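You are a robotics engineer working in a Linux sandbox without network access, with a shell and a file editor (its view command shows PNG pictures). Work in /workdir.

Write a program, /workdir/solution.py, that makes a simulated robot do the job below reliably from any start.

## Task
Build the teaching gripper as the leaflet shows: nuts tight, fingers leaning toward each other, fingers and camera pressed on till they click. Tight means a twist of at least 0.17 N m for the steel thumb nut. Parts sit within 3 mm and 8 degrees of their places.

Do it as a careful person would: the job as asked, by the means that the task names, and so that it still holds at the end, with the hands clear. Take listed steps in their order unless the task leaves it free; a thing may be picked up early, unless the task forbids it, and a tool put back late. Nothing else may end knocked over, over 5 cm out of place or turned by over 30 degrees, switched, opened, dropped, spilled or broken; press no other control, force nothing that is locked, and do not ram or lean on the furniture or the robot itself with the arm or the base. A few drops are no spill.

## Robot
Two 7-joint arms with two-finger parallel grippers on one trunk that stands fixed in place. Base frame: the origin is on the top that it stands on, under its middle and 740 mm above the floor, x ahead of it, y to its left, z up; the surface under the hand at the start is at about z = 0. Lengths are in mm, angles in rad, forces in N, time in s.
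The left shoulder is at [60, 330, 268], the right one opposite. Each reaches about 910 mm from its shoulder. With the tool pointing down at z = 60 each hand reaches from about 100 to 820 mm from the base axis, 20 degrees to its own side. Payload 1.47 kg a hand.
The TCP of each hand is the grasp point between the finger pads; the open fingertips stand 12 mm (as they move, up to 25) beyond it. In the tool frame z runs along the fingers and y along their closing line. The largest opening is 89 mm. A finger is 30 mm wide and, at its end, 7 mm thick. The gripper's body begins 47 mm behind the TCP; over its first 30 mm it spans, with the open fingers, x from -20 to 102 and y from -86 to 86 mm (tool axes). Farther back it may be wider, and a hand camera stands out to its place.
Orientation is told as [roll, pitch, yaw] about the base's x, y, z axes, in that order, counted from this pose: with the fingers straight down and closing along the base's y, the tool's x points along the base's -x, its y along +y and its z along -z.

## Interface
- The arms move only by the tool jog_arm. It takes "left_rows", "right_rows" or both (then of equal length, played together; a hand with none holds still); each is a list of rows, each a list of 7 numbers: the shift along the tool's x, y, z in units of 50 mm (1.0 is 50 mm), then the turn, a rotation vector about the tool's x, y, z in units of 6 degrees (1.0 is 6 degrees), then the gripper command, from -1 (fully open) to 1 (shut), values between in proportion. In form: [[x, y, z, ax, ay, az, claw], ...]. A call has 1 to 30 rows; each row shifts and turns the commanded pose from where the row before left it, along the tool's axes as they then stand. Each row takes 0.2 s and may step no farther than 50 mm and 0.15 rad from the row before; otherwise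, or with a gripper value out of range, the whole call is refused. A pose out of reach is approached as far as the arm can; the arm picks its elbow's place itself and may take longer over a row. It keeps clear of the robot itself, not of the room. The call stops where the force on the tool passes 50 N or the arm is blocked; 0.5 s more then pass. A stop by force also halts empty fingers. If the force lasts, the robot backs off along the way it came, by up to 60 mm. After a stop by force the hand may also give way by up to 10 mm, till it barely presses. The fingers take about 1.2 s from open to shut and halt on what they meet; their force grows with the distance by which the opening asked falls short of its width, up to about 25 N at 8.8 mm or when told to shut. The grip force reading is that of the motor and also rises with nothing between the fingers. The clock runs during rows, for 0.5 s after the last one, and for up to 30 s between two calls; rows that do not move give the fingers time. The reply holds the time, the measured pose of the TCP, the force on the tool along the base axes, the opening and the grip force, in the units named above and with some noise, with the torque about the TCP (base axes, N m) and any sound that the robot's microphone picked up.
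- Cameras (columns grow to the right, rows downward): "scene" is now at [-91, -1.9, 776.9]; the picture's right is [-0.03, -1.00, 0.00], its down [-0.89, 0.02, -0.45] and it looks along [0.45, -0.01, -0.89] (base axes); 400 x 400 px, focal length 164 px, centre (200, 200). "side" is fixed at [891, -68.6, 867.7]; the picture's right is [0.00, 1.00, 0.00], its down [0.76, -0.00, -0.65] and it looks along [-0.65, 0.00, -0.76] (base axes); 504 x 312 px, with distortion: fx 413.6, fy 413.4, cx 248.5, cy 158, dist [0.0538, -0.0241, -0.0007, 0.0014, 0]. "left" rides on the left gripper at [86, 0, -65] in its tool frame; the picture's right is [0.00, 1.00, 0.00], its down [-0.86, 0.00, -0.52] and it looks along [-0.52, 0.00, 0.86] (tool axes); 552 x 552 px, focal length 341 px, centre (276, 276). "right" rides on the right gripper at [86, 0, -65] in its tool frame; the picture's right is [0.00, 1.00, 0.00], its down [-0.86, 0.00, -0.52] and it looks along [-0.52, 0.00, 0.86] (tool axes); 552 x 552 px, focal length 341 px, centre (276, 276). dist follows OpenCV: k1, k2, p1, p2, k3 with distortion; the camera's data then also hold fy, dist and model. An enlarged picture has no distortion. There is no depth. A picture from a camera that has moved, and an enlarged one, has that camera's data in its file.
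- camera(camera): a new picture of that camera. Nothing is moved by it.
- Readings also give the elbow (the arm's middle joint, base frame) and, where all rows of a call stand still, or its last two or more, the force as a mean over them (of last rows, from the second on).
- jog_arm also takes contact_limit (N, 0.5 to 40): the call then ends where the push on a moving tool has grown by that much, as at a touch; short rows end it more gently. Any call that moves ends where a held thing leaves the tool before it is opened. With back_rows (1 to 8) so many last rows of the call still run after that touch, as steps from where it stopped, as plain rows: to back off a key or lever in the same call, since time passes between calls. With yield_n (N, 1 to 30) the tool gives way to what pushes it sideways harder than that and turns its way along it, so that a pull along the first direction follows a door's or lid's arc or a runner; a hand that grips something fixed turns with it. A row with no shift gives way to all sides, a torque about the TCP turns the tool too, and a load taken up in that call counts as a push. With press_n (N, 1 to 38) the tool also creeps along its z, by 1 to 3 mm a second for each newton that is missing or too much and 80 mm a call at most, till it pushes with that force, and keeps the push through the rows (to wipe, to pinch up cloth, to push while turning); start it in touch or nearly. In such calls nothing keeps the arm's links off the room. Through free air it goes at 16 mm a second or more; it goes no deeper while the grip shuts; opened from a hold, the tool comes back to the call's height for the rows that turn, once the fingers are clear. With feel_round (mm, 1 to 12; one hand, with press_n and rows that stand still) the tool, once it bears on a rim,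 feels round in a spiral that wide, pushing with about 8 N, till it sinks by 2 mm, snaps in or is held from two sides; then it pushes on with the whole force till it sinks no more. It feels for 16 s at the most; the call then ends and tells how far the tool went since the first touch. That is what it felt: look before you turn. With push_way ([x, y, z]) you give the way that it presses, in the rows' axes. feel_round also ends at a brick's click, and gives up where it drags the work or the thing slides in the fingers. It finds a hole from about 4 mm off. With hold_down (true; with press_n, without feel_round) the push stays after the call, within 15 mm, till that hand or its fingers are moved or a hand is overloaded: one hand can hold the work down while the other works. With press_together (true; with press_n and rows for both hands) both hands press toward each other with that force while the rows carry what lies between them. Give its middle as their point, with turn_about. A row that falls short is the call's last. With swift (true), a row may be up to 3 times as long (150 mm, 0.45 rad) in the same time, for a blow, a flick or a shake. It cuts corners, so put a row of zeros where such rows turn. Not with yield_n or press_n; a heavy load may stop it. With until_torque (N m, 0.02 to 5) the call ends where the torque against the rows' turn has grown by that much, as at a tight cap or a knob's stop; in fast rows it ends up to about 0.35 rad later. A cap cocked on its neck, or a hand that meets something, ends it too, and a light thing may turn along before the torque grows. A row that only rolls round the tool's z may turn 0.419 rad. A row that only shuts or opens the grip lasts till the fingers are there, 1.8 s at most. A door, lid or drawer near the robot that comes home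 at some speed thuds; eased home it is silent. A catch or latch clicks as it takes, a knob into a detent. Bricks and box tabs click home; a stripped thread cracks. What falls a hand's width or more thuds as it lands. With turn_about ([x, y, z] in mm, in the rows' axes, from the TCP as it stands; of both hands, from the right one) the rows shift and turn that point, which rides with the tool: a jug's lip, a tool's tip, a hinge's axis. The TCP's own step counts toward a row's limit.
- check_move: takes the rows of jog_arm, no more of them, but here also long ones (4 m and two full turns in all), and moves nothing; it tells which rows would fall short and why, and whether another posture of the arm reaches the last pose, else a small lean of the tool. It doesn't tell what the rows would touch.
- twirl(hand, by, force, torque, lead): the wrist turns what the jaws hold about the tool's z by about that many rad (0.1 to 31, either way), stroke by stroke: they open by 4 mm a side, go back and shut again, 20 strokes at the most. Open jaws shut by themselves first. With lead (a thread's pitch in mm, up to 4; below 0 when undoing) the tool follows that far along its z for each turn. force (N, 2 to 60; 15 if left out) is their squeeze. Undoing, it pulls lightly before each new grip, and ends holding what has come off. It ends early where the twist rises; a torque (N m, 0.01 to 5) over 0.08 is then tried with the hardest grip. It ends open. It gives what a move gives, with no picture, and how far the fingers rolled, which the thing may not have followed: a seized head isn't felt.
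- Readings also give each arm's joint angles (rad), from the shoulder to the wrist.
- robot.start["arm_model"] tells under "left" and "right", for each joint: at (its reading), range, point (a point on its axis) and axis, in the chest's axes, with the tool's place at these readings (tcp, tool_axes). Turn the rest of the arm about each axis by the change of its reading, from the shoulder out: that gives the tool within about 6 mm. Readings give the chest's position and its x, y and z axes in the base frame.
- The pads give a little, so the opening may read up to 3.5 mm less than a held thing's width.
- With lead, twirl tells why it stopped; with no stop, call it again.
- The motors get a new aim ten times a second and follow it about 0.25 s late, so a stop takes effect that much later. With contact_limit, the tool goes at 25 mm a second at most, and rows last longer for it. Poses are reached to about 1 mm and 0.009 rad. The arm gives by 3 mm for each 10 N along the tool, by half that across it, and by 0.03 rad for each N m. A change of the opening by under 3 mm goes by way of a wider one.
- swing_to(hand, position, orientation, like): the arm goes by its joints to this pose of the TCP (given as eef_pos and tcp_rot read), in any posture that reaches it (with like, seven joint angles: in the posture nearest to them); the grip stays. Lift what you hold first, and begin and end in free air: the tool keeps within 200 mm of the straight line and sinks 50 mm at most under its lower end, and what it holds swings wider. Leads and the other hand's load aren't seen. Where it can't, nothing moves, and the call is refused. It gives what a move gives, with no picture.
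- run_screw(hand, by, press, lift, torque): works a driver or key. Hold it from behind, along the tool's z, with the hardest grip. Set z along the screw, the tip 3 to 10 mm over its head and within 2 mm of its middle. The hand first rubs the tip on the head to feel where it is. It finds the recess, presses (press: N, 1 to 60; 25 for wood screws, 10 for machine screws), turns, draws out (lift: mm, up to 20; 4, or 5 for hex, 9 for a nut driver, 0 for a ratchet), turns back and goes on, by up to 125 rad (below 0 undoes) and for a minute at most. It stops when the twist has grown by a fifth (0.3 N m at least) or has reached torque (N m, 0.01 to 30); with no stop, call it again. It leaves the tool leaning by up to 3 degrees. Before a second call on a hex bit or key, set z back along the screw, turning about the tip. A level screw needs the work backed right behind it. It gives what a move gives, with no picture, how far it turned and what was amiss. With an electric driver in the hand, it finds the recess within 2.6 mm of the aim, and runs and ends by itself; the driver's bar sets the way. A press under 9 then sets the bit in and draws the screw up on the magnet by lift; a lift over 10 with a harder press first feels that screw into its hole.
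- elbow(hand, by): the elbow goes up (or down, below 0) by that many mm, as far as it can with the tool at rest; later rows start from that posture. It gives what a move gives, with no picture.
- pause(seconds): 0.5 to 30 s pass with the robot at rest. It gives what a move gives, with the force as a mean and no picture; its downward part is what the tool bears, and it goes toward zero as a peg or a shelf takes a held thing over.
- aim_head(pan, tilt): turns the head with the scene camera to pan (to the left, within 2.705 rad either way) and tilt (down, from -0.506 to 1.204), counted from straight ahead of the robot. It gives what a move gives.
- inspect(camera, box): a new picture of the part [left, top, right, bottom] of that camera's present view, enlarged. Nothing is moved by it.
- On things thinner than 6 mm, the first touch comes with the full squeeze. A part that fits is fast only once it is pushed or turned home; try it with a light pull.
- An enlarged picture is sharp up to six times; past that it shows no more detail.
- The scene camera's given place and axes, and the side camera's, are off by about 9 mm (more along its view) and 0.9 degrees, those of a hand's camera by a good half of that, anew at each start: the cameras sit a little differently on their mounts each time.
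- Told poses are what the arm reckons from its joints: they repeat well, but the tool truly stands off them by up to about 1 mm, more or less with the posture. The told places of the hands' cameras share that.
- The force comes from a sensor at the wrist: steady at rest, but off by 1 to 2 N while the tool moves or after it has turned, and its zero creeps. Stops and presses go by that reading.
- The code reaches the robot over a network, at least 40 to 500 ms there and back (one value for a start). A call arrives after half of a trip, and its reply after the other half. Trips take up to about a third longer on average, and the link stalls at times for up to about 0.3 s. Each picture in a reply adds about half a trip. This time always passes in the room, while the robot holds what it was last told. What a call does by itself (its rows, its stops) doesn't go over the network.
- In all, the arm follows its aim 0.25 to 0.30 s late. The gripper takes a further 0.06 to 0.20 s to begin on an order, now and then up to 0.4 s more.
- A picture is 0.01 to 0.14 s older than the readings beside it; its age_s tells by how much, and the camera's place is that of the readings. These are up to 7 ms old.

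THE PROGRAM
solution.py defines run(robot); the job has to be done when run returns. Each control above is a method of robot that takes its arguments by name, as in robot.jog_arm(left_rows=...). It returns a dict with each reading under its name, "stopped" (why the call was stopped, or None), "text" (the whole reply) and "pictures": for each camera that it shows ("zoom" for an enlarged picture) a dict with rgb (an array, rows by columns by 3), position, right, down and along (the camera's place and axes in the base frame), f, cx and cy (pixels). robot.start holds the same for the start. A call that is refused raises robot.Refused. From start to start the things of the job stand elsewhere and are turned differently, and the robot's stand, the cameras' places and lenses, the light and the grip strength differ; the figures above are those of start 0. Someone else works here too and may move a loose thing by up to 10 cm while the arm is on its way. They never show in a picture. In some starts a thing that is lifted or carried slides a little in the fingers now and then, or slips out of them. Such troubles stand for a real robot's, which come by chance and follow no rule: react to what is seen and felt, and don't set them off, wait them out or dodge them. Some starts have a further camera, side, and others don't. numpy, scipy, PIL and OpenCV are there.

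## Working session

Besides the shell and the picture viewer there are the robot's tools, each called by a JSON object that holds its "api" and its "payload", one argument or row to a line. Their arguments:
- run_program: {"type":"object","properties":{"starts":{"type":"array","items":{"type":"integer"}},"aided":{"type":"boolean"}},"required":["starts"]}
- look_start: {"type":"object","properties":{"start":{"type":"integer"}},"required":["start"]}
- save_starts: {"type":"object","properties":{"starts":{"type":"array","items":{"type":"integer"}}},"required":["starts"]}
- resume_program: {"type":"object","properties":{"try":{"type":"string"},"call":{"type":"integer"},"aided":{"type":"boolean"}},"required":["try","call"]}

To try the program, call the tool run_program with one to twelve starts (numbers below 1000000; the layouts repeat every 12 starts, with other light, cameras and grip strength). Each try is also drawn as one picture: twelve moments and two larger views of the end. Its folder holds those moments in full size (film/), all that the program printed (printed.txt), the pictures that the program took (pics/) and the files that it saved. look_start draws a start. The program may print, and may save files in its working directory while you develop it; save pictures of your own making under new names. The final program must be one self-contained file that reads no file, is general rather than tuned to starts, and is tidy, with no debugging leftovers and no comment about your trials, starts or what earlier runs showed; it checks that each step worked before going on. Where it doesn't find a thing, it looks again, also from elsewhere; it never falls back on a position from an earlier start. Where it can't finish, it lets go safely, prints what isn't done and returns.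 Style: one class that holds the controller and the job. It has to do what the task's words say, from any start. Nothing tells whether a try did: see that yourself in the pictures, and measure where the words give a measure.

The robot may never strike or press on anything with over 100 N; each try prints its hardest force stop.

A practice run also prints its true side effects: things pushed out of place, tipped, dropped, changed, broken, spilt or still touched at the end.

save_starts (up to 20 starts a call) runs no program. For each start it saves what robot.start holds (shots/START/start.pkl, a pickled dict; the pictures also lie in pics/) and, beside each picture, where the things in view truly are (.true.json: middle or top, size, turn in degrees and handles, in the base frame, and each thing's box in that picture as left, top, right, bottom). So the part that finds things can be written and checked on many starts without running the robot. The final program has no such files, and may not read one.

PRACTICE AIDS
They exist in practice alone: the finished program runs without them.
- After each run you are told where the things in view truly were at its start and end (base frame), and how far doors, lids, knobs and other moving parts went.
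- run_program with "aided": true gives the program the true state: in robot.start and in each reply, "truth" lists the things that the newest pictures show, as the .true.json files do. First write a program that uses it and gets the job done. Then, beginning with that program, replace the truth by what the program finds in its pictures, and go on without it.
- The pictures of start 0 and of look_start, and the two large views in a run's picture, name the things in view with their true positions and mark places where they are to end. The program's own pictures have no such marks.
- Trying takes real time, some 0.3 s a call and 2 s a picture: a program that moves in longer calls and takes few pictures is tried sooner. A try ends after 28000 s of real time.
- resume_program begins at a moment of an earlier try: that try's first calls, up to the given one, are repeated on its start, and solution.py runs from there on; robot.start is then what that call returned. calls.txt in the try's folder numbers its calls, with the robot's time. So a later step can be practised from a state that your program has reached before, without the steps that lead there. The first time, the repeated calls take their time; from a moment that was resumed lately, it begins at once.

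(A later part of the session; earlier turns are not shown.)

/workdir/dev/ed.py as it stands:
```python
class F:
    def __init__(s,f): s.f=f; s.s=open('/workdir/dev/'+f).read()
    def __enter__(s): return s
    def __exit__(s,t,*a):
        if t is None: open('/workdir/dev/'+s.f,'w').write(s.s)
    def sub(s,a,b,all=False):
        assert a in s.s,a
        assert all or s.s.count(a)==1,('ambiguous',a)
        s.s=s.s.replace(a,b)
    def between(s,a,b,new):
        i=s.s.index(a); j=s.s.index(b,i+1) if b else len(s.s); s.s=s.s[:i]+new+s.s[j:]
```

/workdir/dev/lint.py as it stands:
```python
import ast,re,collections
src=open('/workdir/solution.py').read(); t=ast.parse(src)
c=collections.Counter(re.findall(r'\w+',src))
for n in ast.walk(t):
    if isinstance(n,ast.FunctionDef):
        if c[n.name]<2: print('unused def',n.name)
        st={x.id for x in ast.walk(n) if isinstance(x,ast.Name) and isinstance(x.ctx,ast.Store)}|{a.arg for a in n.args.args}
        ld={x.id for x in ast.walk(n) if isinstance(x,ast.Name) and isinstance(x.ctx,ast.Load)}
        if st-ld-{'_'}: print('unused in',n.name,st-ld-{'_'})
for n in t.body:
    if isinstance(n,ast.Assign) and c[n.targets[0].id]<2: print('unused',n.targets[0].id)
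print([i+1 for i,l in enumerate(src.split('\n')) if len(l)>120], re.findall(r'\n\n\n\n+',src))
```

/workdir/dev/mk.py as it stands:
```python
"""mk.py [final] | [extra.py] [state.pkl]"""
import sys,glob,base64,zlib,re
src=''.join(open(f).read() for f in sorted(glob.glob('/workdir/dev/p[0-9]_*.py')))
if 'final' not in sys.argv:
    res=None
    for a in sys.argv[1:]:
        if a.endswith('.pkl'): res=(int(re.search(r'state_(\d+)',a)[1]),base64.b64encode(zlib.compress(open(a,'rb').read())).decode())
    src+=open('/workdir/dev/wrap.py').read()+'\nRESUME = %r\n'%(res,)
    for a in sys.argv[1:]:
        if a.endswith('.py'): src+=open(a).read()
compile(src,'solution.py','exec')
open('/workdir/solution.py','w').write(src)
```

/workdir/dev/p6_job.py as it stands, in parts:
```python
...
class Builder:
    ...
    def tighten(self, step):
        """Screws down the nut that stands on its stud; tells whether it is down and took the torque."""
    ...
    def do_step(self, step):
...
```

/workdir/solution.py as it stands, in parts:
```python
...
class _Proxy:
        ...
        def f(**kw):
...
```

```bash
cd /workdir/dev; cat p6_job.py
```

```text
# ---------------------------------------------------------------- the job

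Thing = namedtuple("Thing", "kind pose")

# A step puts a part on a support, at a seat given in the base's frame. entry is how high above the seat
# the part first meets its support, and rest how high above the seat it stops when it is lowered.
# motion is the step that the seat takes for each mm that the racks slide outward.
Step = namedtuple("Step", "name kind support seat entry rest motion", defaults=[0.0, np.zeros(6)])
RACKS = [(1, pose(y=-50), -np.eye(6)[1]), (2, pose(y=50, yaw=np.pi), np.eye(6)[1])]
STEPS = [
    Step("pinion", "pinion", "base", pose(), 12.5, motion=np.eye(6)[5] / PITCH_RADIUS),
    *[Step(f"rack {n}", "rack", "base", T, 12, motion=way) for n, T, way in RACKS],
    *[Step(f"spacer {n}", "spacer", "base", pose(x, y), 30.3) for n, (x, y) in enumerate(STUDS, 1)],
    Step("cover", "cover", "base", pose(z=13), 27),
    *[Step(f"nut {n}", "nut", "base", pose(x, y, 18), 12.3, 6.3) for n, (x, y) in enumerate(STUDS, 1)],
    *[Step(f"finger {n}", "finger", f"rack {n}", T @ pose(z=26), 14.5, motion=way) for n, T, way in RACKS],
    *[Step(f"tip {n}", "tip", f"finger {n}", T @ pose(0, 13, 76), 18, motion=way) for n, T, way in RACKS],
    Step("camera", "camera", "base", pose(72.1), 8),
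]
CLICKING = ("finger", "camera")
LONG = ("rack", "cover")    # a firm push on their ends would turn these in the jaws
SIDES = {"left": 1, "right": -1}
TWISTED = 1.7               # past this angle of the third joint, only a swing brings the shoulder back


def camera_pose(picture):
    T = pose(*picture["position"])
    T[:3, :3] = Rotation.from_matrix(np.c_[picture["right"], picture["down"], picture["along"]]).as_matrix()
    return T


def body_of(thing):
    return SHAPES[thing.kind], thing.pose


def middle_of(thing):
    return apply(thing.pose, SHAPES[thing.kind].middle)


class Builder:
    """Controls the robot and builds the teaching gripper, with one hand at work at a time."""

    def __init__(self, robot):
        self.robot = robot
        self.state = dict(robot.start)
        chest = pose(*self.state["chest position"])
        chest[:3, :3] = np.transpose(self.state["chest axes"])
        self.arms = {hand: make_arm(self.state["arm_model"][hand], chest) for hand in SIDES}
        self.offsets = dict.fromkeys(SIDES, np.zeros(7))    # how far the joints stand off their readings
        self.mounts = {hand: inverse(self.told(hand)) @ camera_pose(self.state["pictures"][hand]) for hand in SIDES}
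        self.mounts["scene"] = np.eye(4)
        self.lenses = dict(self.state["pictures"])
        self.hand = "left"
        self.aim = self.told()
        self.trail = []     # the poses that lead back along the hand's latest journey
        self.claws = dict.fromkeys(SIDES, -1.0)
        self.furniture = [(POLE, pose())] + [(COLUMN, pose(*arm.points[0, :2])) for arm in self.arms.values()]
        self.bases = {}     # the base's pose as each arm reckons it
        self.built = {}     # the steps whose parts are in their seats, by name
        self.slide = 0.0    # how far the racks stand outward of their places
        self.loose = []
        self.fallen = {}    # the kinds of part that may no longer stand upright, and where one of them fell
        self.first_seen = []            # the middles of the loose things before any was touched
        self.taken_from = pose()        # the pose in which the latest part was picked up
        self.put_at = np.zeros(3)       # the middle of the latest part that was put down
        self.heard = ""
        self.width = 0.0    # the held part's width between the jaws
        self.held = None    # the part in the working hand, in that hand's frame

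    # ------------------------------------------------------------ what is where

    def told(self, hand=None):
        """The hand's pose as the arm tells it, set right by the joints' offsets."""
        hand = hand or self.hand
        roll, pitch, yaw = self.state[f"{hand}_tcp_rot"]
        error = joint_slopes(self.arms[hand], self.joints(hand)) @ self.offsets[hand]
        return nudged(pose(*self.state[f"{hand}_eef_pos"], yaw, pitch, roll), error)

    def opening(self):
        return self.state[f"{self.hand}_opening"]

    def joints(self, hand=None):
        return np.array(self.state[f"{hand or self.hand}_joint angles"])

    def assembly(self):
        if not self.bases:
            return {}
        parts = {name: Thing(step.kind, self.seat(step)) for name, step in self.built.items()}
        return {"base": Thing("base", self.bases[self.hand]), **parts}

    def bodies(self, but=None):
        """All that stands about, but for one loose thing or one named part of the assembly."""
        things = [thing for name, thing in self.assembly().items() if name != but]
        return self.furniture + [body_of(thing) for thing in things + self.loose if thing is not but]

    def own_bodies(self):
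        T = self.told()
        return hand_bodies(T, self.opening()) + ([(SHAPES[self.held.kind], T @ self.held.pose)] if self.held else [])

    def seat(self, step, slide=None):
        return self.bases[self.hand] @ nudged(step.seat, step.motion * (self.slide if slide is None else slide))

    # ------------------------------------------------------------ moving

    def call(self, control, **arguments):
        """Works a control and takes in its readings. A call that is refused counts as stopped."""
        try:
            reply = getattr(self.robot, control)(**arguments)
        except self.robot.Refused:
            return {"stopped": "refused"}
        self.state.update(reply)
        self.heard += str(reply.get("heard", ""))
        return reply

    def play(self, rows, control="jog_arm", **options):
        rows = [[*map(float, row), self.claws[self.hand]] for row in rows]
        return self.call(control, **{f"{self.hand}_rows": rows}, **options)

    def rows_through(self, goals, step=np.inf, turn=np.inf):
        rows, T = [], self.aim
        for goal in goals:
            move = difference(goal, T)
            count = int(max(np.linalg.norm(move[:3]) / step, np.linalg.norm(move[3:]) / turn)) + 1
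            for _ in range(count):
                axes = (T @ DOWN)[:3, :3]
                rows.append(np.r_[move[:3] @ axes / 50, move[3:] @ axes / (6 * DEG)] / count)
                T = nudged(T, move / count)
        return rows

    def reaches(self, *goals):
        reply = self.play(self.rows_through(goals), "check_move")
        return not reply.get("stopped") and f"{self.hand} hand would fall short" not in reply

    def jog(self, *goals, step=20.0, **options):
        """Moves the hand in straight lines through the goals; tells whether nothing stopped it."""
        rows = self.rows_through([*goals, goals[-1]], step, 0.145)
        for first in range(0, len(rows), 30):
            if self.play(rows[first:first + 30], **options)["stopped"]:
                self.aim = self.told()
                return False
        self.aim = goals[-1]
        return True

    def settle(self, goal):
        """Brings the hand close to the goal, anew from above, since the joints do not follow very small steps."""
        self.jog(goal, step=5, contact_limit=10)
        for _ in range(3):
            error = difference(goal, self.told())
            if np.linalg.norm(error[:2]) < 0.35 or np.linalg.norm(error[:3]) > 4:
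                break
            aim = nudged(self.aim, error * [0.7, 0.7, 0, 0, 0, 0.7])
            self.jog(raised(aim, 4), aim, step=4)

    def set_opening(self, opening):
        self.claws[self.hand] = float(np.clip(1 - 2 * opening / WIDEST, -1, 1))
        return self.play(np.zeros((3, 6)))

    def room_along(self, path, points):
        """The least room that the hand and its load leave at these poses."""
        rooms = []
        for T in path:
            near = points[points[:, 2] > T[2, 3] - 150]
            rooms.append(hand_clearance(T, self.opening(), near))
            if self.held:
                load = SHAPES[self.held.kind], T @ self.held.pose
                rooms += [lowest(*load), distance([load], near)]
        return min(rooms)

    def ways_up(self, T, posture, height, margin, points):
        """The poses in a clear line from T, at this height and this far from the robot, with their postures."""
        arm, rise = self.arms[self.hand], max(height - T[2, 3], 0)
        ahead, inward = np.eye(2)[0], unit(arm.points[0, :2] - T[:2, 3])
        for shift in (0 * ahead, 30 * ahead, 60 * ahead, 100 * ahead, 50 * inward, 120 * inward):
            line = [pose(*shift * share, rise * share) @ T for share in np.linspace(0, 1, 8)]
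            q = best_posture(arm, line[-1], posture)[0]
            if (q is not None and body_room(arm, q)[0] > margin
                    and self.room_along(line, points) >= min(5, self.room_along([T], points) - 1)):
                yield line[-1], q

    def route(self, goal, posture, floor, wary):
        """The lowest clear way, straight in the joints, from above the hand to above the goal; or None."""
        arm, points = self.arms[self.hand], skin_of(self.bodies())
        floor, margin = max(floor, min(self.aim[2, 3], goal[2, 3])), 45 if wary else 15
        if posture is None or self.room_along([goal], points) < -1:
            return None
        for height in np.arange(floor, max(floor + 1, 420), 20):
            starts = (q for T, q in self.ways_up(self.aim, self.joints(), height, margin, points)
                      if not wary or self.reaches(T))
            ends = (q for _, q in self.ways_up(goal, posture, height, margin, points))
            for last, first in itertools.islice(zip(ends, starts), 1):
                path = hand_poses(arm, np.linspace(first, last, min(3 + int(14 * np.abs(last - first).max()), 27)))
                if self.room_along(path, points) > 14:
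                    return path
        return None

    def swing(self, goal, posture):
        reply = self.call("swing_to", hand=self.hand, position=goal[:3, 3].tolist(), like=posture.tolist(),
                          orientation=Rotation.from_matrix(goal[:3, :3]).as_euler("xyz").tolist())
        self.aim = self.told() if reply["stopped"] else goal
        return not reply["stopped"]

    def is_at(self, goal, within=4.0):
        return np.linalg.norm(difference(goal, self.told()) * np.repeat([1, 60], 3)) < within

    def travel(self, goal, toward=None):
        """Takes the hand over all obstacles to the goal, in a posture that suits the pose it goes toward next."""
        arm, toward = self.arms[self.hand], goal if toward is None else toward
        posture, self.aim = best_posture(arm, toward)[0], self.told()
        far = np.linalg.norm(goal[:2, 3] - self.aim[:2, 3]) > 70
        ways = [(125 * far, False, False), (200, True, False), (340, True, True)]
        if abs(self.joints()[2]) > TWISTED:
            ways.insert(0, ways.pop())
        for floor, wary, by_swing in ways:
            path = self.route(goal, posture, floor, wary)
            if path is not None and by_swing:
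                swung = self.reaches(path[0]) and self.jog(path[0]) and self.swing(path[-1], posture)
                path = path[-1:] if swung else None
            if path is not None and self.reaches(*path, goal, toward):
                descent = [nudged(goal, difference(path[-1], goal) * share ** 2) for share in np.linspace(1, 0, 6)]
                self.jog(path[0], *path, *descent, step=35)
                self.aim, self.trail = self.told(), []
                if self.is_at(goal, 8):
                    self.trail = [*path, *descent[1:]][::-1]
                    self.raise_elbow()
                    return True
                break
        if self.back_out():
            return self.travel(goal, toward)
        if not self.lost_load():
            arm.barred.append(toward)
        return False

    def back_out(self):
        """Takes a hand that has no clear way up back along its trail until it has one; tells whether it did."""
        def hemmed_in(T):
            return not any(self.ways_up(T, self.joints(), 260, 45, points))

        points, trail, self.trail = skin_of(self.bodies()), self.trail, []
        if not trail or not hemmed_in(self.aim):
            return False
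        trail = trail[:len(list(itertools.takewhile(hemmed_in, trail))) + 1]
        return self.room_along(trail, points) > -3 and self.jog(*trail, step=15)

    def raise_elbow(self):
        """Brings back an elbow that has drifted down to one side."""
        arm = self.arms[self.hand]
        posture = best_posture(arm, self.aim)[0]
        if posture is not None:
            now, wanted = joint_motions(arm.axes, arm.points, [self.joints(), posture])[:, 3] @ np.r_[arm.points[3], 1]
            if wanted[2] - now[2] > 15:
                self.call("elbow", hand=self.hand, by=float(wanted[2] - now[2]))
                self.aim = self.told()

    def park(self):
        """Takes the working hand out to its own side; tells whether it got there."""
        shoulder, side = self.arms[self.hand].points[0], SIDES[self.hand]
        rests = [pose(shoulder[0] + 110, shoulder[1] + 380 * side, 330, yaw * DEG * side) for yaw in (130, 60, 200)]
        return np.linalg.norm(rests[0][:3, 3] - self.aim[:3, 3]) < 20 or any(map(self.travel, rests))

    def use(self, hand):
        """Gives the work to this hand, provided that the other one gets out of its way."""
        if hand != self.hand and self.park():
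            self.hand = hand
            self.aim, self.trail = self.told(), []
        return hand == self.hand

    # ------------------------------------------------------------ looking

    def look(self, camera=None, at=None, size=0.0):
        """A view from the head's or the working hand's camera: all of it, or a field of this size about a point."""
        camera = camera or self.hand
        lens = self.lenses[camera]
        T = (camera_pose(lens) if camera == "scene" else self.told()) @ self.mounts[camera]
        hand = [] if camera == "scene" else self.own_bodies()
        if at is None:
            return make_view(self.robot.camera(camera=camera)["pictures"][camera], T, hand)
        local, side = apply(inverse(T), at), len(lens["rgb"])
        width = int(np.clip(size * lens["f"] / local[2], side / 6, side))
        corner = np.array([lens["cx"], lens["cy"]]) + lens["f"] * local[:2] / local[2] - width / 2
        left, top = (int(value) for value in np.clip(corner, 0, side - width))
        reply = self.robot.inspect(camera=camera, box=[left, top, left + width, top + width])
        return make_view(reply["pictures"]["zoom"], T, hand)

    def looking_at(self, point, reach, yaw, pitch):
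        """The hand's pose that has the point this far before its camera, clear above the jaws in the picture."""
        T = pose(yaw=yaw, pitch=pitch)
        T[:3, 3] = point - apply(T @ self.mounts[self.hand], reach * unit(np.array([0, -0.18, 1])))
        return T
< truncated lines 289-544 >
..., 2, bodies)
        if check.seen > 0.4 and check.score < PARTS[thing.kind].close_score - 0.06:
            return False
        if not PARTS[thing.kind].symmetry:
            stance = stance @ pose(yaw=yaw_of(inverse(stance) @ thing.pose))
        goal = stance @ inverse(in_hand)
        if self.jog(goal @ pose(z=back[2, 3] - 15)):
            self.jog(goal, step=5, contact_limit=8)
        if not self.is_at(goal, 3):
            self.arms[self.hand].barred.append(goal)
            self.jog(goal @ back)
            return False
        self.set_opening(0)
        x, _, z = (inverse(self.told()) @ stance - in_hand)[:3, 3]
        self.held, self.width = Thing(thing.kind, pose(x, 0, z) @ in_hand), grasp.width
        if self.lost_load() or self.opening() > grasp.width + 3:
            self.let_go()
            return False
        self.loose, self.taken_from = self.others(thing), stance
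        if thing.kind == "cover" and abs(stance[2, 3] - 16) < 3 and tilt_of(stance) < 0.03:
            self.furniture.append((SHAPES["stand"], stance))
        shift, lift = way_out((shape, stance), goal, grasp.width, skin_of(bodies, stance[:3, 3], 130))
        free = pose(*(shift + 2 * UP)) @ goal
        if self.jog(raised(goal, 2), free, pose(*lift) @ free, step=5, contact_limit=15) or self.lost_load():
            return self.still_holds()
        self.jog(goal, step=5, contact_limit=8)
        self.loose.append(thing)
        self.fallen.setdefault(thing.kind)
        self.let_go()
        return False

    def lost_load(self):
        return self.held is not None and self.opening() < self.width - 4

    def still_holds(self):
        """Tells whether the part is still between the jaws, and looks for it at once if it is not."""
        self.play(np.zeros((2, 6)))
        if not self.lost_load():
            return True
        kind, (x, y, _) = self.held.kind, self.told()[:3, 3]
        self.let_go()
        self.fallen[kind] = x, y, 25
        self.search(kind)
        return False

    def let_go(self):
        self.held = None
        self.set_opening(max(self.opening(), self.width + 8))
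        self.jog(self.aim @ pose(z=75), step=15)

    def set_down(self, wanted=()):
        """Puts the held part on the table: in about the wanted pose, at a free spot, or else where it came from."""
        for stance in itertools.chain(wanted, self.spare_poses(), [raised(self.taken_from, 9)]):
            goal = stance @ inverse(self.held.pose)
            arrived = self.travel(raised(goal, 40), goal)
            if not self.still_holds():
                return
            if arrived:
                break
        self.measure_held()
        goal = stance @ inverse(self.held.pose)
        if arrived and self.fits_at(goal):
            self.jog(raised(goal, 15))
        *hand, part = [lowest(*body) for body in [(HAND_CAMERA, self.told()), *self.own_bodies()]]
        self.jog(raised(self.aim, -min(part + 4, min(hand) - 0.5)), step=2, contact_limit=3)
        self.loose.append(Thing(self.held.kind, self.told() @ self.held.pose))
        self.put_at = middle_of(self.loose[-1])
        self.fallen.setdefault(self.held.kind)
        self.let_go()

    def spare_poses(self):
        """Poses over a free spot that the held part can be brought to: upright, and as it hangs in the upright hand."""
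        (kind, in_hand), bodies = self.held, self.bodies()
        spot = self.free_spot(Thing(kind, self.aim @ in_hand), self.hand)
        grasp = Grasp(inverse(in_hand), self.width, self.width + 8, 0)
        for stance in (pose(), in_hand, in_hand):
            poses = [pose(*spot, 9, a * DEG) @ laid_at(kind, stance) for a in range(0, 360, 45)]
            hold = hold_finder(self.arms[self.hand], kind, poses, bodies)(grasp, 15)[1]
            if hold is not None:
                yield hold @ in_hand

    def fits_at(self, goal):
        return hand_clearance(goal, self.width, skin_of(self.bodies())) > -1 and self.reaches(goal)

    # ------------------------------------------------------------ fitting parts

    def measure_held(self):
        """Measures how the part sits in the jaws, in a frame that has their faces and the vertical as its plane."""
        (kind, expected), T = self.held, self.told()
        shape, level = SHAPES[kind], pose(pitch=np.arctan2(-T[2, 0], T[2, 2]))
        view = self.look(at=apply(T @ expected, shape.middle), size=2 * radius_of(shape) + 24)
        view = view._replace(camera=level @ self.mounts[self.hand], hand=hand_bodies(level, self.opening()))
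        fit = held_fit(kind, level @ expected, apply(level, pinch_point(shape, expected, self.width)), view)
        self.held = Thing(kind, inverse(level) @ fit.pose)

    def sight(self, step, view=None, height=0.0):
        """The fit of a step's part in its seat. Of a part that moves with the racks, it tells how far they slid."""
        shape, others = SHAPES[step.kind], self.bodies(but=step.name)
        view = view or self.look(at=apply(self.seat(step), shape.middle), size=2 * radius_of(shape) + 60)
        teeth = self.slide + np.array([-2.6, 0, 2.6])
        slides = range(-18, 19, 3) if step.motion[1] else teeth if step.motion.any() else (0,)
        fit = max((fit_pose(shape, raised(self.seat(step, slide), height), [view], [1, 1.5, 0.5, 0.004, 0.004, 0.05],
                            1.5, others) for slide in slides), key=evidence)
        if fit.score < PARTS[step.kind].close_score or fit.count < 25:
            return None
        if step.motion.any():
            off = difference(inverse(self.bases[self.hand]) @ fit.pose, step.seat)
            self.slide = off @ step.motion / (step.motion @ step.motion)
        return fit

    def measure_seat(self, step):
        """The pose of the step's seat as the working hand sees it from where it stands."""
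        on_base = step.support == "base"
        view = self.look(at=self.seat(step)[:3, 3], size=max(110, 3 * radius_of(SHAPES[step.kind])) if on_base else 80)
        if step.motion.any() and self.built:
            self.sight(self.built.get(step.support, STEPS[0]), view)
        support = self.assembly()[step.support]
        spread = [0.5, 0.5, 0.5, 0.002, 0.002, 0.002] if on_base else [0.8, 1, 0.4, 0.005, 0.005, 0.01]
        fit = fit_pose(*body_of(support), [view], spread, 1.5, self.bodies(but=step.support))
        return fit.pose @ inverse(support.pose) @ self.seat(step) if fit.score > 0.3 else self.seat(step)

    def place(self, step, plan):
        """Brings the held part over its seat, lines it up by sight, fits it and sees that it stays there."""
        turn = min(symmetries(step.kind), key=lambda S: np.linalg.norm(
            difference(self.seat(step) @ S @ inverse(self.held.pose), plan.place)[3:]))
        above = raised(plan.place, step.entry + (34 if step.kind == "rack" else 22))
        for aside in (0, -0.8, 0.8, 0) if self.travel(above, plan.place) else ():
            if not self.still_holds():
                return False
            seat = self.measure_seat(step)
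            self.measure_held()
            goal = seat @ turn @ inverse(self.held.pose)
            if not self.fits_at(raised(goal, step.rest)):
                break
            self.settle(raised(goal @ pose(aside), step.entry + 3))
            if self.insert(step, goal):
                self.release(step, goal)
                return self.confirm(step, step.rest)
            self.jog(raised(self.aim, above[2, 3] - self.aim[2, 3]), step=5)
        if self.still_holds():
            self.set_down()
        return False

    def insert(self, step, goal):
        """Lowers the held part into its seat, feeling round where it bears on a rim; tells whether it is home."""
        def gap():
            return self.told()[2, 3] - goal[2, 3] - step.rest

        def lower():
            self.jog(raised(self.aim, -gap() - 4), step=1 if long else 2, contact_limit=3 if long else 5)

        self.heard, seat, long = "", goal @ self.held.pose, step.kind in LONG
        lower()
        for gently in (True, True, long, long):
            before = gap()
            if before > 2.2 and not self.lost_load():
                self.feel_round(gently)
                if 2.2 < gap() < before - 1.5:
                    lower()
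        if step.kind in CLICKING:
            for force in (10, 18, 28):
                if "snap" not in self.heard and not self.lost_load():
                    self.jog(raised(self.aim, -force / 2), step=1, contact_limit=force)
            return "snap" in self.heard
        if self.lost_load() or gap() > 2.2:
            return False
        if long:
            self.measure_held()
        return not long or tilt_of(inverse(seat) @ self.told() @ self.held.pose) < 3 * DEG

    def feel_round(self, gently):
        """Moves the held part about under a downward push, so that it slips in beside a rim."""
        down = (-UP @ (self.aim @ DOWN)[:3, :3]).tolist()
        if gently:
            t = np.linspace(0, 1, 31)[1:, None]
            sways = np.sin(2 * np.pi * t * [3, 2, 0, 0, 0, 1.5]) * [1, 0.6, 0, 0, 0, 0.6 * DEG]
            path = [nudged(self.aim, sway) for sway in sways * np.minimum(2.6 * t + 0.6, 10 * (1 - t))]
            self.play(self.rows_through(path), press_n=3, push_way=down)
        else:
            self.play(np.zeros((5, 6)), press_n=10, feel_round=3, push_way=down)
        self.aim = self.told()

    def release(self, step, goal):
        """Lets go of a seated part, after sliding it back to its place if it moves with the racks."""
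        way = self.bases[self.hand][:3, :3] @ step.motion[:3]
        off = self.slide + (self.told() - goal)[:3, 3] @ way
        if way.any() and abs(off) > 0.9:
            self.jog(pose(*(0.3 * UP - off * way)) @ self.aim, step=2, contact_limit=12)
        self.let_go()

    def confirm(self, step, height):
        """Checks by sight, from several sides if need be, that a step's part stands this high above its seat."""
        thing, views = Thing(step.kind, raised(self.seat(step), height)), []
        self.built.pop(step.name, None)
        while len(views) < 3 and (not views or self.face(thing, 200, unlike=views)):
            views.append(self.look(at=middle_of(thing), size=2 * radius_of(SHAPES[step.kind]) + 60))
            if self.sight(step, views[-1], height):
                self.built[step.name] = step
                return True
        self.fallen[step.kind] = middle_of(thing)
        self.search(step.kind)
        return False

    def racks_agree(self):
        """Checks that both racks stand equally far out. If the second is a tooth off, it counts as loose again."""
        first, second = (self.assembly()[name] for name in ("rack 1", "rack 2"))
        slide = self.slide
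        if not (self.face(first, 200) and self.sight(self.built["rack 1"])) or abs(self.slide - slide) < 4:
            return True
        del self.built["rack 2"]
        self.loose.append(second)
        self.fallen["rack"] = middle_of(second)
        return False

    def reach_round(self, T, opening):
        """Lowers the open jaws round a built part, to this pose."""
        self.set_opening(opening)
        if self.travel(raised(T, 45), T):
            self.settle(raised(T, 25))
            self.jog(raised(self.aim, -25), step=4, contact_limit=6)
        return self.is_at(T, 3)

    def tighten(self, step):
        """Screws down the nut that stands on its stud; tells whether it is down and took the torque."""
        arm, width, height = self.arms[self.hand], GRIPS["nut"][0].width, step.rest
        for torque in (0.25, 0.22, 0.2):
            middle = apply(self.seat(step), [0, 0, height + 5 + fingertip(width)])
            grip = min((pose(*middle, yaw * DEG) for yaw in range(0, 360, 30)), key=lambda T: twirling_cost(arm, T))
            stopped, rolled = not self.reach_round(grip, width + 11), 0.0
            for _ in range(4):
                if not stopped:
                    reply = self.call("twirl", hand=self.hand, by=31, torque=torque, lead=THREAD_LEAD)
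                    stopped, rolled = reply["stopped"], rolled + reply.get("fingers rolled", 0.0)
            self.aim = self.told()
            self.let_go()
            if "torque asked for" in str(stopped):
                return self.confirm(step, 0)
            arm.barred.append(grip)
            height = max(height - THREAD_LEAD * rolled / (2 * np.pi), 0)
        return False

    def centre_fingers(self):
        """Checks that both fingers stand at their places, and moves them there by closing the jaws on a tip."""
        off = []
        for step in [step for step in STEPS if step.kind == "tip"] * 3:
            grips = [self.seat(step, 0) @ pose(z=10 + fingertip(17), yaw=yaw) for yaw in (0, np.pi)]
            grip = min(grips, key=lambda T: best_posture(self.arms[self.hand], T)[1]
                       - hand_clearance(T, 40, skin_of(self.furniture)))
            seen = self.travel(raised(grip, 70), grip) and self.sight(step)
            off.append(abs(self.slide) if seen else np.inf)
            if len(off) > 1 and max(off[-2:]) < 1.3:
                break
            if seen and off[-1] >= 1.3 and len(off) < 5:
                if self.reach_round(grip, 27 + 2 * off[-1]):
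                    self.set_opening(15)
                self.width = 17
                self.let_go()
        return max(off[-2:]) < 2.5

    def bring(self, step, attempt):
        """Gets a part into the step's seat, unless one has fallen right into it; tells whether one is there."""
        seated = self.nearest(step.kind, middle_of(Thing(step.kind, raised(self.seat(step), step.rest))), 1.8)
        if seated:
            self.loose = self.others(seated)
            return self.face(seated, 200) and self.confirm(step, step.rest)
        plan = self.fetch(step, attempt)
        return plan is not None and self.place(step, plan)

    def do_step(self, step):
        for arm in self.arms.values():
            arm.barred.clear()
        for attempt in range(14):
            if not any(thing.kind == step.kind for thing in self.loose) and not self.search(step.kind):
                if step.kind in self.fallen:
                    break
                self.fallen[step.kind] = None
                continue
            if self.bring(step, attempt // 4) and (step.name != "rack 2" or self.racks_agree()):
                return step.kind != "nut" or self.tighten(step)
        return False

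    def build(self):
        """Does the steps in their order, as far as they succeed; gives the names of what is not done."""
        steps = list(STEPS)
        if self.prepare():
            while steps and self.do_step(steps[0]):
                steps.pop(0)
        undone = [step.name for step in steps] or ([] if self.centre_fingers() else ["centring the fingers"])
        self.park()
        return undone


def run(robot):
    undone = Builder(robot).build()
    print("Not done: " + ", ".join(undone) if undone else "The gripper is built.")
```

```bash
cd /workdir/dev; sed -n 287,548p p6_job.py
```

```text
        T[:3, 3] = point - apply(T @ self.mounts[self.hand], reach * unit(np.array([0, -0.18, 1])))
        return T

    def find_base(self):
        """The head camera's view that shows the base, and the base's fit in it."""
        for x, y in ((450, 30), (300, 0), (350, 250), (350, -250)):
            view = self.look("scene", np.array([x, y, 50]), 780)
            poses = [pose(x - 60, y, PLATE_HEIGHT, a * DEG) for a in range(-180, 180, 4)]
            fit = best_fit("base", view, poses, 110, [20, 20, 20, 0.005, 0.005, 0.1])
            if fit.score > 0.6:
                return view, fit
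        return None, None

    def calibrate(self):
        """Measures the working hand's camera mount, its joints' offsets and the base's pose; gives the views used."""
        hand, sightings, shots = self.hand, [], []
        rough = pose(*self.bases[hand][:2, 3], PLATE_HEIGHT, yaw_of(self.bases[hand]))
        level = [50, 50, 0.4, 6e-4, 6e-4, 1]
        solve = functools.partial(fit_mount, sightings, self.mounts[hand], [6, 0.012], rough, level)
        for yaw, pitch in ((200, 21), (245, 10), (155, -15), (110, 0), (110, 35), (65, -15), (20, 21)):
            if not self.travel(self.looking_at(self.bases[hand][:3, 3], 240, SIDES[hand] * yaw * DEG, pitch * DEG)):
                continue
            view, slopes = self.look(), joint_slopes(self.arms[hand], self.joints())
            poses = [self.bases[hand] @ pose(z=z, yaw=a * DEG) for a in range(-4, 5, 2) for z in range(-12, 13, 6)]
            fit = best_fit("base", view, poses, 70, [10, 10, 10, 0.03, 0.03, 0.05])
            if fit.score > 0.62:
                sightings.append(sighting(self.told(), slopes, view, fit, [0.2, 0.0015]))
                shots.append((self.told(), slopes, view))
                self.mounts[hand], self.bases[hand], _ = solve()
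        if len(shots) < 3:
            return []
        for T, _, view in shots:
            view = view._replace(camera=T @ self.mounts[hand], hand=view.hand[1:])
            fit = fit_pose(jaws_shape(round(self.opening(), 1)), T, [view], [1, 1, 1.5, 0.003, 0.003, 0.003], 1.5)
            if fit.score > 0.5:
                sightings.append(sighting(T, None, view, fit, [0.15, 0.004]))
        self.mounts[hand], self.bases[hand], self.offsets[hand] = solve()
        return [view._replace(camera=nudged(T, slopes @ self.offsets[hand]) @ self.mounts[hand])
                for T, slopes, view in shots]

    def prepare(self):
        """Clears the head's view, finds the base and the leaflet, measures the cameras and finds the parts."""
        self.use("right")
        self.park()
        self.call("aim_head", pan=0.0, tilt=1.1)
        self.lenses["scene"] = self.robot.camera(camera="scene")["pictures"]["scene"]
        view, fit = self.find_base()
        if fit is None:
            return False
        self.bases = dict.fromkeys(SIDES, pose(*fit.pose[:2, 3], PLATE_HEIGHT, yaw_of(fit.pose)))
        self.furniture.append((SHAPES["easel"], find_leaflet(view).pose))
        shots = []
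        for hand in ("right", "left"):
            taken = self.use(hand) and self.calibrate()
            if not taken:
                return False
            shots += taken
            if hand == "right":
                seen = [sighting(view.camera, np.zeros((6, 7)), view, fit, [1, 0.002])]
                known = np.repeat([0.1, 0.001], 3)
                self.mounts["scene"] = fit_mount(seen, pose(), [12, 0.016], self.bases[hand], known)[0]
                view = view._replace(camera=view.camera @ self.mounts["scene"])
                self.furniture[-1] = SHAPES["easel"], find_leaflet(view).pose
                self.survey()
        for view in shots[::2]:
            self.review(view)
        self.first_seen = list(map(middle_of, self.loose))
        return True

    def survey(self):
        """Looks over the whole table with the head camera."""
        self.park()
        for x, y in itertools.product((190, 430), (260, 0, -260)):
            self.review(self.look("scene", np.array([x, y, 0]), 380))

    def review(self, view, doubted=None):
        """Brings the loose things up to date with a view: moves, drops and adds them.

        A doubted thing has to be found afresh.
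        """
        fixed = self.furniture + [body_of(thing) for thing in self.assembly().values()]
        shoulders = [(SHOULDER, pose(*arm.points[0, :2])) for arm in self.arms.values()]
        kept, eye = [], view.camera[:3, 3]
        for thing in self.others(doubted):
            fit = fit_pose(*body_of(thing), [view], RESTING, 3, self.bodies(but=thing))
            plain = (fit.seen > 0.7 and unit(eye - middle_of(thing))[2] > STEEP
                     and share_hidden(body_of(thing), eye, shoulders) < 0.1)
            if not plain:
                kept.append(thing)
            elif convincing(thing.kind, fit):
                kept.append(Thing(thing.kind, fit.pose))
        self.loose = kept
        stances = {kind: all_stances(kind) if kind in self.fallen and self.missing(kind) > 0 else upright_stances(kind)
                   for kind in {step.kind for step in STEPS if step.name not in self.built}}
        for kind, fit in find_parts(view, stances, fixed + list(map(body_of, kept))):
            self.note(Thing(kind, fit.pose))

    def note(self, thing):
        """Adds a loose thing, in place of any that it overlaps."""
        points = skin_of([body_of(thing)])
        self.loose = [other for other in self.loose if distance([body_of(other)], points) > -3
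                      and np.linalg.norm(middle_of(other) - middle_of(thing)) > 7] + [thing]

    def others(self, thing):
        return [other for other in self.loose if other is not thing]

    def missing(self, kind):
        """How many parts of this kind are neither built in nor known to lie about."""
        return (sum(step.kind == kind and step.name not in self.built for step in STEPS)
                - sum(thing.kind == kind for thing in self.loose))

    def nearest(self, kind, point, reach=np.inf):
        def away(thing):
            return np.linalg.norm(middle_of(thing) - point)

        things = [thing for thing in self.loose if thing.kind == kind and away(thing) < reach]
        return min(things, key=away, default=None)

    def face(self, thing, reach, toward=None, unlike=()):
        """Takes the hand's camera to where it sees a thing well, from another side than the given views."""
        arm, bodies, middle = self.arms[self.hand], self.bodies(but=thing), middle_of(thing)
        points = skin_of(bodies, middle, 300)
        wanted, yaw = (self.joints(), 0) if toward is None else (best_posture(arm, toward)[0], yaw_of(toward))
        if wanted is None:
            return False
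        poses = [self.looking_at(middle, reach, yaw + turn * DEG, pitch * DEG)
                 for turn in range(0, 360, 30) for pitch in (-35, -20, -8, 5, 20)]
        if toward is not None and thing.kind not in LONG:
            poses += [toward @ pose(z=z) for z in (130, 90)]
        options = []
        for T in poses:
            eye, (q, cost) = apply(T, self.mounts[self.hand][:3, 3]), best_posture(arm, T)
            if q is not None and hand_clearance(T, self.opening(), points) > 15:
                alike = max((unit(view.camera[:3, 3] - middle) @ unit(eye - middle) for view in unlike), default=0)
                cost += 15 * share_hidden(body_of(thing), eye, bodies) + 8 * max(alike, 0.4) ** 2
                cost += 20 * max(STEEP + 0.15 - unit(eye - middle)[2], 0)
                options.append((cost + 0.5 * np.abs(q - wanted).max() + 1.2 * tilt_of(T), T))
        return any(self.travel(T) for _, T in sorted(options, key=lambda option: option[0])[:8:2])

    def look_about(self, kind, point):
        """Looks round a point from three sides for one more part of this kind, however it lies there."""
        missing, views = self.missing(kind), []
        while len(views) < 3 and self.face(Thing("spacer", pose(*point)), 290, unlike=views):
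            self.review(self.look())
            if self.missing(kind) < missing:
                return True
            views.append(self.look(at=point, size=260 + 2 * radius_of(SHAPES[kind])))
        if len(views) < 2 or kind not in self.fallen:
            return False
        fits = find_tumbled(kind, views, self.furniture, self.bodies()[len(self.furniture):], point)
        return any(self.examine(Thing(kind, fit.pose)) for fit in fits[:2])

    def examine(self, thing):
        """Measures from three sides how a fallen thing lies; gives it anew, or None if it is not there."""
        shape, part, views = SHAPES[thing.kind], PARTS[thing.kind], []
        self.note(thing)
        while len(views) < 3 and self.face(thing, 170 + radius_of(shape), unlike=views):
            views.append(self.look(at=middle_of(thing), size=2 * radius_of(shape) + 40))
        self.loose = self.others(thing)
        fit = any_way_up(*thing, views, self.bodies()) if views else None
        if fit is None or fit.score < min(part.score, part.close_score) - 0.06 or fit.seen < 0.4:
            return None
        self.note(Thing(thing.kind, raised(fit.pose, max(-lowest(shape, fit.pose), 0))))
        return self.loose[-1]

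    def search(self, kind, near=None):
        """Looks for a missing part where it was last, from the head, and then at one place after another."""
        missing = self.missing(kind)
        if any(self.look_about(kind, point) for point in (near, self.fallen.get(kind)) if point is not None):
            return True
        self.survey()
        x, y = self.bases[self.hand][:2, 3]
        for hand, side in SIDES.items():
            for point in ((x + 40, y + 50 * side, 70), (190, 350 * side, 0), (210, 140 * side, 0),
                          (430, 270 * side, 0), (330, 490 * side, 0)):
                if self.missing(kind) < missing:
                    return True
                self.use(hand)
                self.look_about(kind, point)
        return self.missing(kind) < missing

    # ------------------------------------------------------------ taking parts

    def free_spot(self, thing, hand):
        """The nearest place on the table with room all round for this thing and the hand, and more by tall things."""
        points = thinned(np.minimum(skin_of(self.bodies(but=thing)), [np.inf, np.inf, 140]), 10)
        spots = np.array(list(itertools.product(range(150, 481, 15), range(-480, 481, 15))), float)
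        reach = np.linalg.norm(spots - self.arms[hand].points[0, :2], axis=1)
        spots = spots[(reach > 290) & (reach < 560)]
        room = np.array([(np.linalg.norm(points[:, :2] - spot, axis=1) - 0.8 * points[:, 2]).min() for spot in spots])
        shortage = np.maximum(radius_of(SHAPES[thing.kind]) + 50 - room, 0)
        return spots[(np.linalg.norm(spots - middle_of(thing)[:2], axis=1) + 12 * shortage).argmin()]

    def plan(self, thing, step, hands):
        """How to take a thing to its seat, or first to a free spot; and whether it goes to its seat.

        At the free spot it is stood up, from a little higher if the jaws need that room,
        or tipped part of the way up, or only laid down so that it can be.
        """
        bodies, arms = self.bodies(but=thing), {hand: self.arms[hand] for hand in hands}
        plan = direct = plan_move(arms, *thing, [self.seat(step)], bodies, 14)
        limit, up = plan.cost if plan else 24, (thing.pose @ symmetries(thing.kind))[:, 2, 2].max()
        upright = laid_at(thing.kind, pose())
        detours = [(4.5, [upright]), (7, [raised(upright, 4)]),
                   (8, [T for T in ways_to_lie(thing.kind) if T[2, 2] > up + 0.3])]
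        if np.linalg.norm(middle_of(thing) - self.put_at) > 30:
            detours.append((9 - 4 * up, [T for T in ways_to_lie(thing.kind) if abs(T[2, 2] - up) <= 0.3]))
        for (extra, stances), (hand, arm) in itertools.product(detours, arms.items()):
            if stances and limit > extra + 2:
                spot = self.free_spot(thing, hand)
                goals = [T for stance in stances for T in handy_poses(arm, thing.kind, spot, stance, bodies)]
                detour = plan_move({hand: arm}, *thing, goals, bodies, limit - extra)
                if detour:
                    plan, limit = detour, detour.cost + extra
        return plan, plan is direct

    def fetch(self, step, attempt):
        """Picks up a part for this step; gives the plan by which it is held, or None if it must be tried again."""
        things = sorted((thing for thing in self.loose if thing.kind == step.kind), key=self.urgency, reverse=True)
        thing = things[attempt % len(things)]
        plan, _ = self.plan(thing, step, SIDES)
        self.use(plan.hand if plan else "left" if middle_of(thing)[1] > 0 else "right")
        if not self.face(thing, 200 + radius_of(SHAPES[thing.kind]), plan.pick if plan else None):
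            self.arms[self.hand].barred.extend([plan.pick] if plan else [])
            return None
        wide, was = self.look(), middle_of(thing)
        self.review(wide, thing)
        found = self.nearest(step.kind, was, 40)
        untouched = found and any(np.linalg.norm(middle_of(found) - middle) < 4 for middle in self.first_seen)
        thing = self.examine(found or thing) if step.kind in self.fallen and not untouched else found
        if thing is None:
            if self.missing(step.kind) > 0:
                self.search(step.kind, was)
            return None
        plan, direct = self.plan(thing, step, [self.hand])
        if plan is None or not self.pick(thing, plan, wide):
            return None
        if direct:
            return plan
        self.set_down([plan.place @ inverse(plan.pick) @ thing.pose])
        return None

    def urgency(self, thing):
        """What lies on the assembly is taken first, and then what has most room round it."""
        return lowest(*body_of(thing)) + distance([body_of(thing)], skin_of(self.bodies(but=thing)))

    def pick(self, thing, plan, wide):
        shape, bodies, grasp = SHAPES[thing.kind], self.bodies(but=thing), plan.grasp
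        in_hand = inverse(plan.pick) @ thing.pose
        back = pose(z=max(55, apply(in_hand, shape.corners)[:, 2].max() + 45))
        if abs(self.opening() - grasp.opening) > 1:
            self.set_opening(grasp.opening)
        if not self.travel(plan.pick @ back, plan.pick):
            return False
        close = self.look(at=middle_of(thing), size=2 * radius_of(shape) + 50)
        stance = max((fit_pose(shape, thing.pose @ pose(y=along), [close, wide], RESTING, 1, bodies)
                      for along in (range(-12, 13, 2) if thing.kind in LONG else [0])), key=evidence).pose
        check = fit_pose(shape, stance, [close], RESTING, 2, bodies)
        if check.seen > 0.4 and check.score < PARTS[thing.kind].close_score - 0.06:
            return False
        if not PARTS[thing.kind].symmetry:
            stance = stance @ pose(yaw=yaw_of(inverse(stance) @ thing.pose))
```

```bash
cd /workdir/dev; sed -n 2500,2735p ../runs/033_start127/log.txt | grep -v "jog_arm" | cut -c1-190 | tail -n 100
```

```text
            #1214 inspect camera=left box=[104, 37, 449, 382] 
                 truth [('spacer', [303.0, 93.0, 51.0], 173.0, 180), ('nut', [303.0, 93.0, 71.0], -76.0, 0)]
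          <look_about False cpu 4
          >look_about tip (190, 350, 0)
            >face (spacer, [190.0 350.0 0.0 0.0 0.0 0.0]) 290 unlike=()
              >travel [215.8 304.3 205.7 0.0 20.0 -60.0]
            <face True 
            #1217 camera camera=left 
            >review view
            #1218 inspect camera=left box=[103, 44, 445, 386] 
                 truth []
            >face (spacer, [190.0 350.0 0.0 0.0 0.0 0.0]) 290 unlike=(view)
              >travel [189.5 437.9 192.8 0.0 -20.0 -90.0]
                #1222 elbow by=63.45893873913383 t4058 [189.9, 437.7, 191.8] [ -0.1 -20.1 -90.2] F[0.5, 0.2, -0.5] M[-0.11, 0.04, -0.06] op 25.2 gf 0.1 
            <face True 
            #1223 camera camera=left 
            >review view
            #1224 inspect camera=left box=[103, 36, 450, 383] 
                 truth []
            >face (spacer, [190.0 350.0 0.0 0.0 0.0 0.0]) 290 unlike=(view, view)
              >travel [277.9 350.5 192.8 0.0 -20.0 180.0]
            <face True 
            #1227 camera camera=left 
            >review view
            #1228 inspect camera=left box=[104, 37, 449, 382] 
                 truth []
          <look_about False 
          >look_about tip (210, 140, 0)
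            >face (spacer, [210.0 140.0 0.0 0.0 0.0 0.0]) 290 unlike=()
              >travel [257.2 140.5 207.0 0.0 -8.0 180.0]
            <face True 
            #1231 camera camera=left 
            >review view
          <look_about True 
        <search True cpu 12
        LOOSE [('camera', 383, 106), ('tip', 218, -27)]
      <fetch None cpu 13
    <bring False cpu 13
    >bring tip 2 0
      >fetch tip 2 0
        >plan (tip, [217.7 -26.8 -0.2 0.0 0.1 127.3]) tip 2 {left,right}
        <plan (Plan(1.6 left g[0.0 0.0 29.4 0.0 0.0 0.0] w17 pick[217.7 -26.8 29.2 0.0 0.1 127.3] place[329.8 35.5 150.2 -0.0 0.0 180.0]), True) 
        >face (tip, [217.7 -26.8 -0.2 0.0 0.1 127.3]) 217.30 [217.7 -26.8 29.2 0.0 0.1 127.3]
          >travel [217.6 -26.7 119.2 0.0 0.1 127.3]
        <face True 
        #1234 camera camera=left 
        >review view (tip, [217.7 -26.8 -0.2 0.0 0.1 127.3])
        >search tip [217.69 -26.8   11.85]
          >look_about tip [217.69 -26.8   11.85]
            >face (spacer, [217.7 -26.8 11.8 0.0 0.0 0.0]) 290 unlike=()
              >travel [218.7 -26.8 224.3 0.0 5.0 150.0]
            <face True 
            #1237 camera camera=left 
            >review view
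          <look_about True 
        <search True 
        LOOSE [('camera', 383, 106), ('tip', 215, -28)]
    <bring False 
    >bring tip 2 0
      >fetch tip 2 0
        >plan (tip, [214.9 -28.1 0.0 -0.0 0.1 41.9]) tip 2 {left,right}
        <plan (Plan(1.6 left g[0.0 0.0 29.4 0.0 0.0 0.0] w17 pick[215.0 -28.1 29.4 -0.0 0.1 41.9] place[329.8 35.5 150.2 -0.0 0.0 180.0]), True) 
        >face (tip, [214.9 -28.1 0.0 -0.0 0.1 41.9]) 217.30 [215.0 -28.1 29.4 -0.0 0.1 41.9]
          >travel [215.0 -28.0 119.4 -0.0 0.1 41.9]
        <face True 
        #1241 camera camera=left 
        >review view (tip, [214.9 -28.1 0.0 -0.0 0.1 41.9])
        >plan (tip, [213.2 -31.2 0.2 -0.0 -0.0 129.7]) tip 2 (left)
        <plan (Plan(1.6 left g[0.0 0.0 29.4 0.0 0.0 0.0] w17 pick[213.2 -31.2 29.6 -0.0 -0.0 129.7] place[329.8 35.5 150.2 -0.0 0.0 180.0]), True) 
        >pick (tip, [213.2 -31.2 0.2 -0.0 -0.0 129.7]) Plan(1.6 left g[0.0 0.0 29.4 0.0 0.0 0.0] w17 pick[213.2 -31.2 29.6 -0.0 -0.0 129.7] place[329.8 35.5 150.2 -0.0 0.0 180.0]) view
          >travel [213.2 -31.2 84.6 -0.0 -0.0 129.7] [213.2 -31.2 29.6 -0.0 -0.0 129.7]
          #1246 inspect camera=left box=[187, 191, 363, 367] 
               truth [('tip', [216.0, -29.0, 9.0], -50.0, 90)]
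          FIT170 pick tip Fit([213.3 -31.2 0.0 0.1 0.0 128.9] sc 0.57 seen 1.00 n 246) moved [ 0.1  -0.04 -0.21] [-0.07  0.04 -0.74]
          FIT171 pick tip Fit([213.3 -31.3 -0.0 0.2 0.0 128.9] sc 0.41 seen 1.00 n 122) moved [-0.01 -0.03 -0.02] [-0.07  0.09 -0.03]
        <pick False 
      <fetch None cpu 3
    <bring False cpu 3
    >bring tip 2 0
      >fetch tip 2 0
        >plan (tip, [213.2 -31.2 0.2 -0.0 -0.0 129.7]) tip 2 {left,right}
        <plan (Plan(1.6 left g[0.0 0.0 29.4 0.0 0.0 0.0] w17 pick[213.2 -31.2 29.6 -0.0 -0.0 129.7] place[329.8 35.5 150.2 -0.0 0.0 180.0]), True) 
        >face (tip, [213.2 -31.2 0.2 -0.0 -0.0 129.7]) 217.30 [213.2 -31.2 29.6 -0.0 -0.0 129.7]
          >travel [213.2 -31.2 119.6 -0.0 -0.0 129.7]
        <face True 
        #1250 camera camera=left 
        >review view (tip, [213.2 -31.2 0.2 -0.0 -0.0 129.7])
        >search tip [213.18 -31.2   12.22]
          >look_about tip [213.18 -31.2   12.22]
            >face (spacer, [213.2 -31.2 12.2 0.0 0.0 0.0]) 290 unlike=()
              >travel [214.0 -31.7 224.7 0.0 5.0 120.0]
            <face True 
            #1253 camera camera=left 
            >review view
          <look_about True 
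        <search True 
        LOOSE [('camera', 383, 106), ('tip', 215, -28)]
      <fetch None cpu 3
    <bring False cpu 3
    >bring tip 2 1
```

```bash
cd /workdir/dev; mkdir -p old9; cp p*.py old9/; python - <<'E'
from ed import F
with F('p6_job.py') as f:
    f.sub('''                return step.kind != "nut" or self.tighten(step)
        return False
''','''                return step.kind != "nut" or self.tighten(step)
            if attempt:
                self.fallen.setdefault(step.kind)
        return False
''')
    f.sub('''    def do_step(self, step):
''','''    def do_step(self, step):
        """Tries a step until it is done. After two failures, its part is no longer trusted to stand upright."""
''')
E
python mk.py final; python lint.py; cp ../solution.py final_d.py; wc -l ../solution.py; grep -n "x_drop\|truth\|open(" ../solution.py | head
```

```text
unused def run
unused def __init__
[] []
1927 ../solution.py
```

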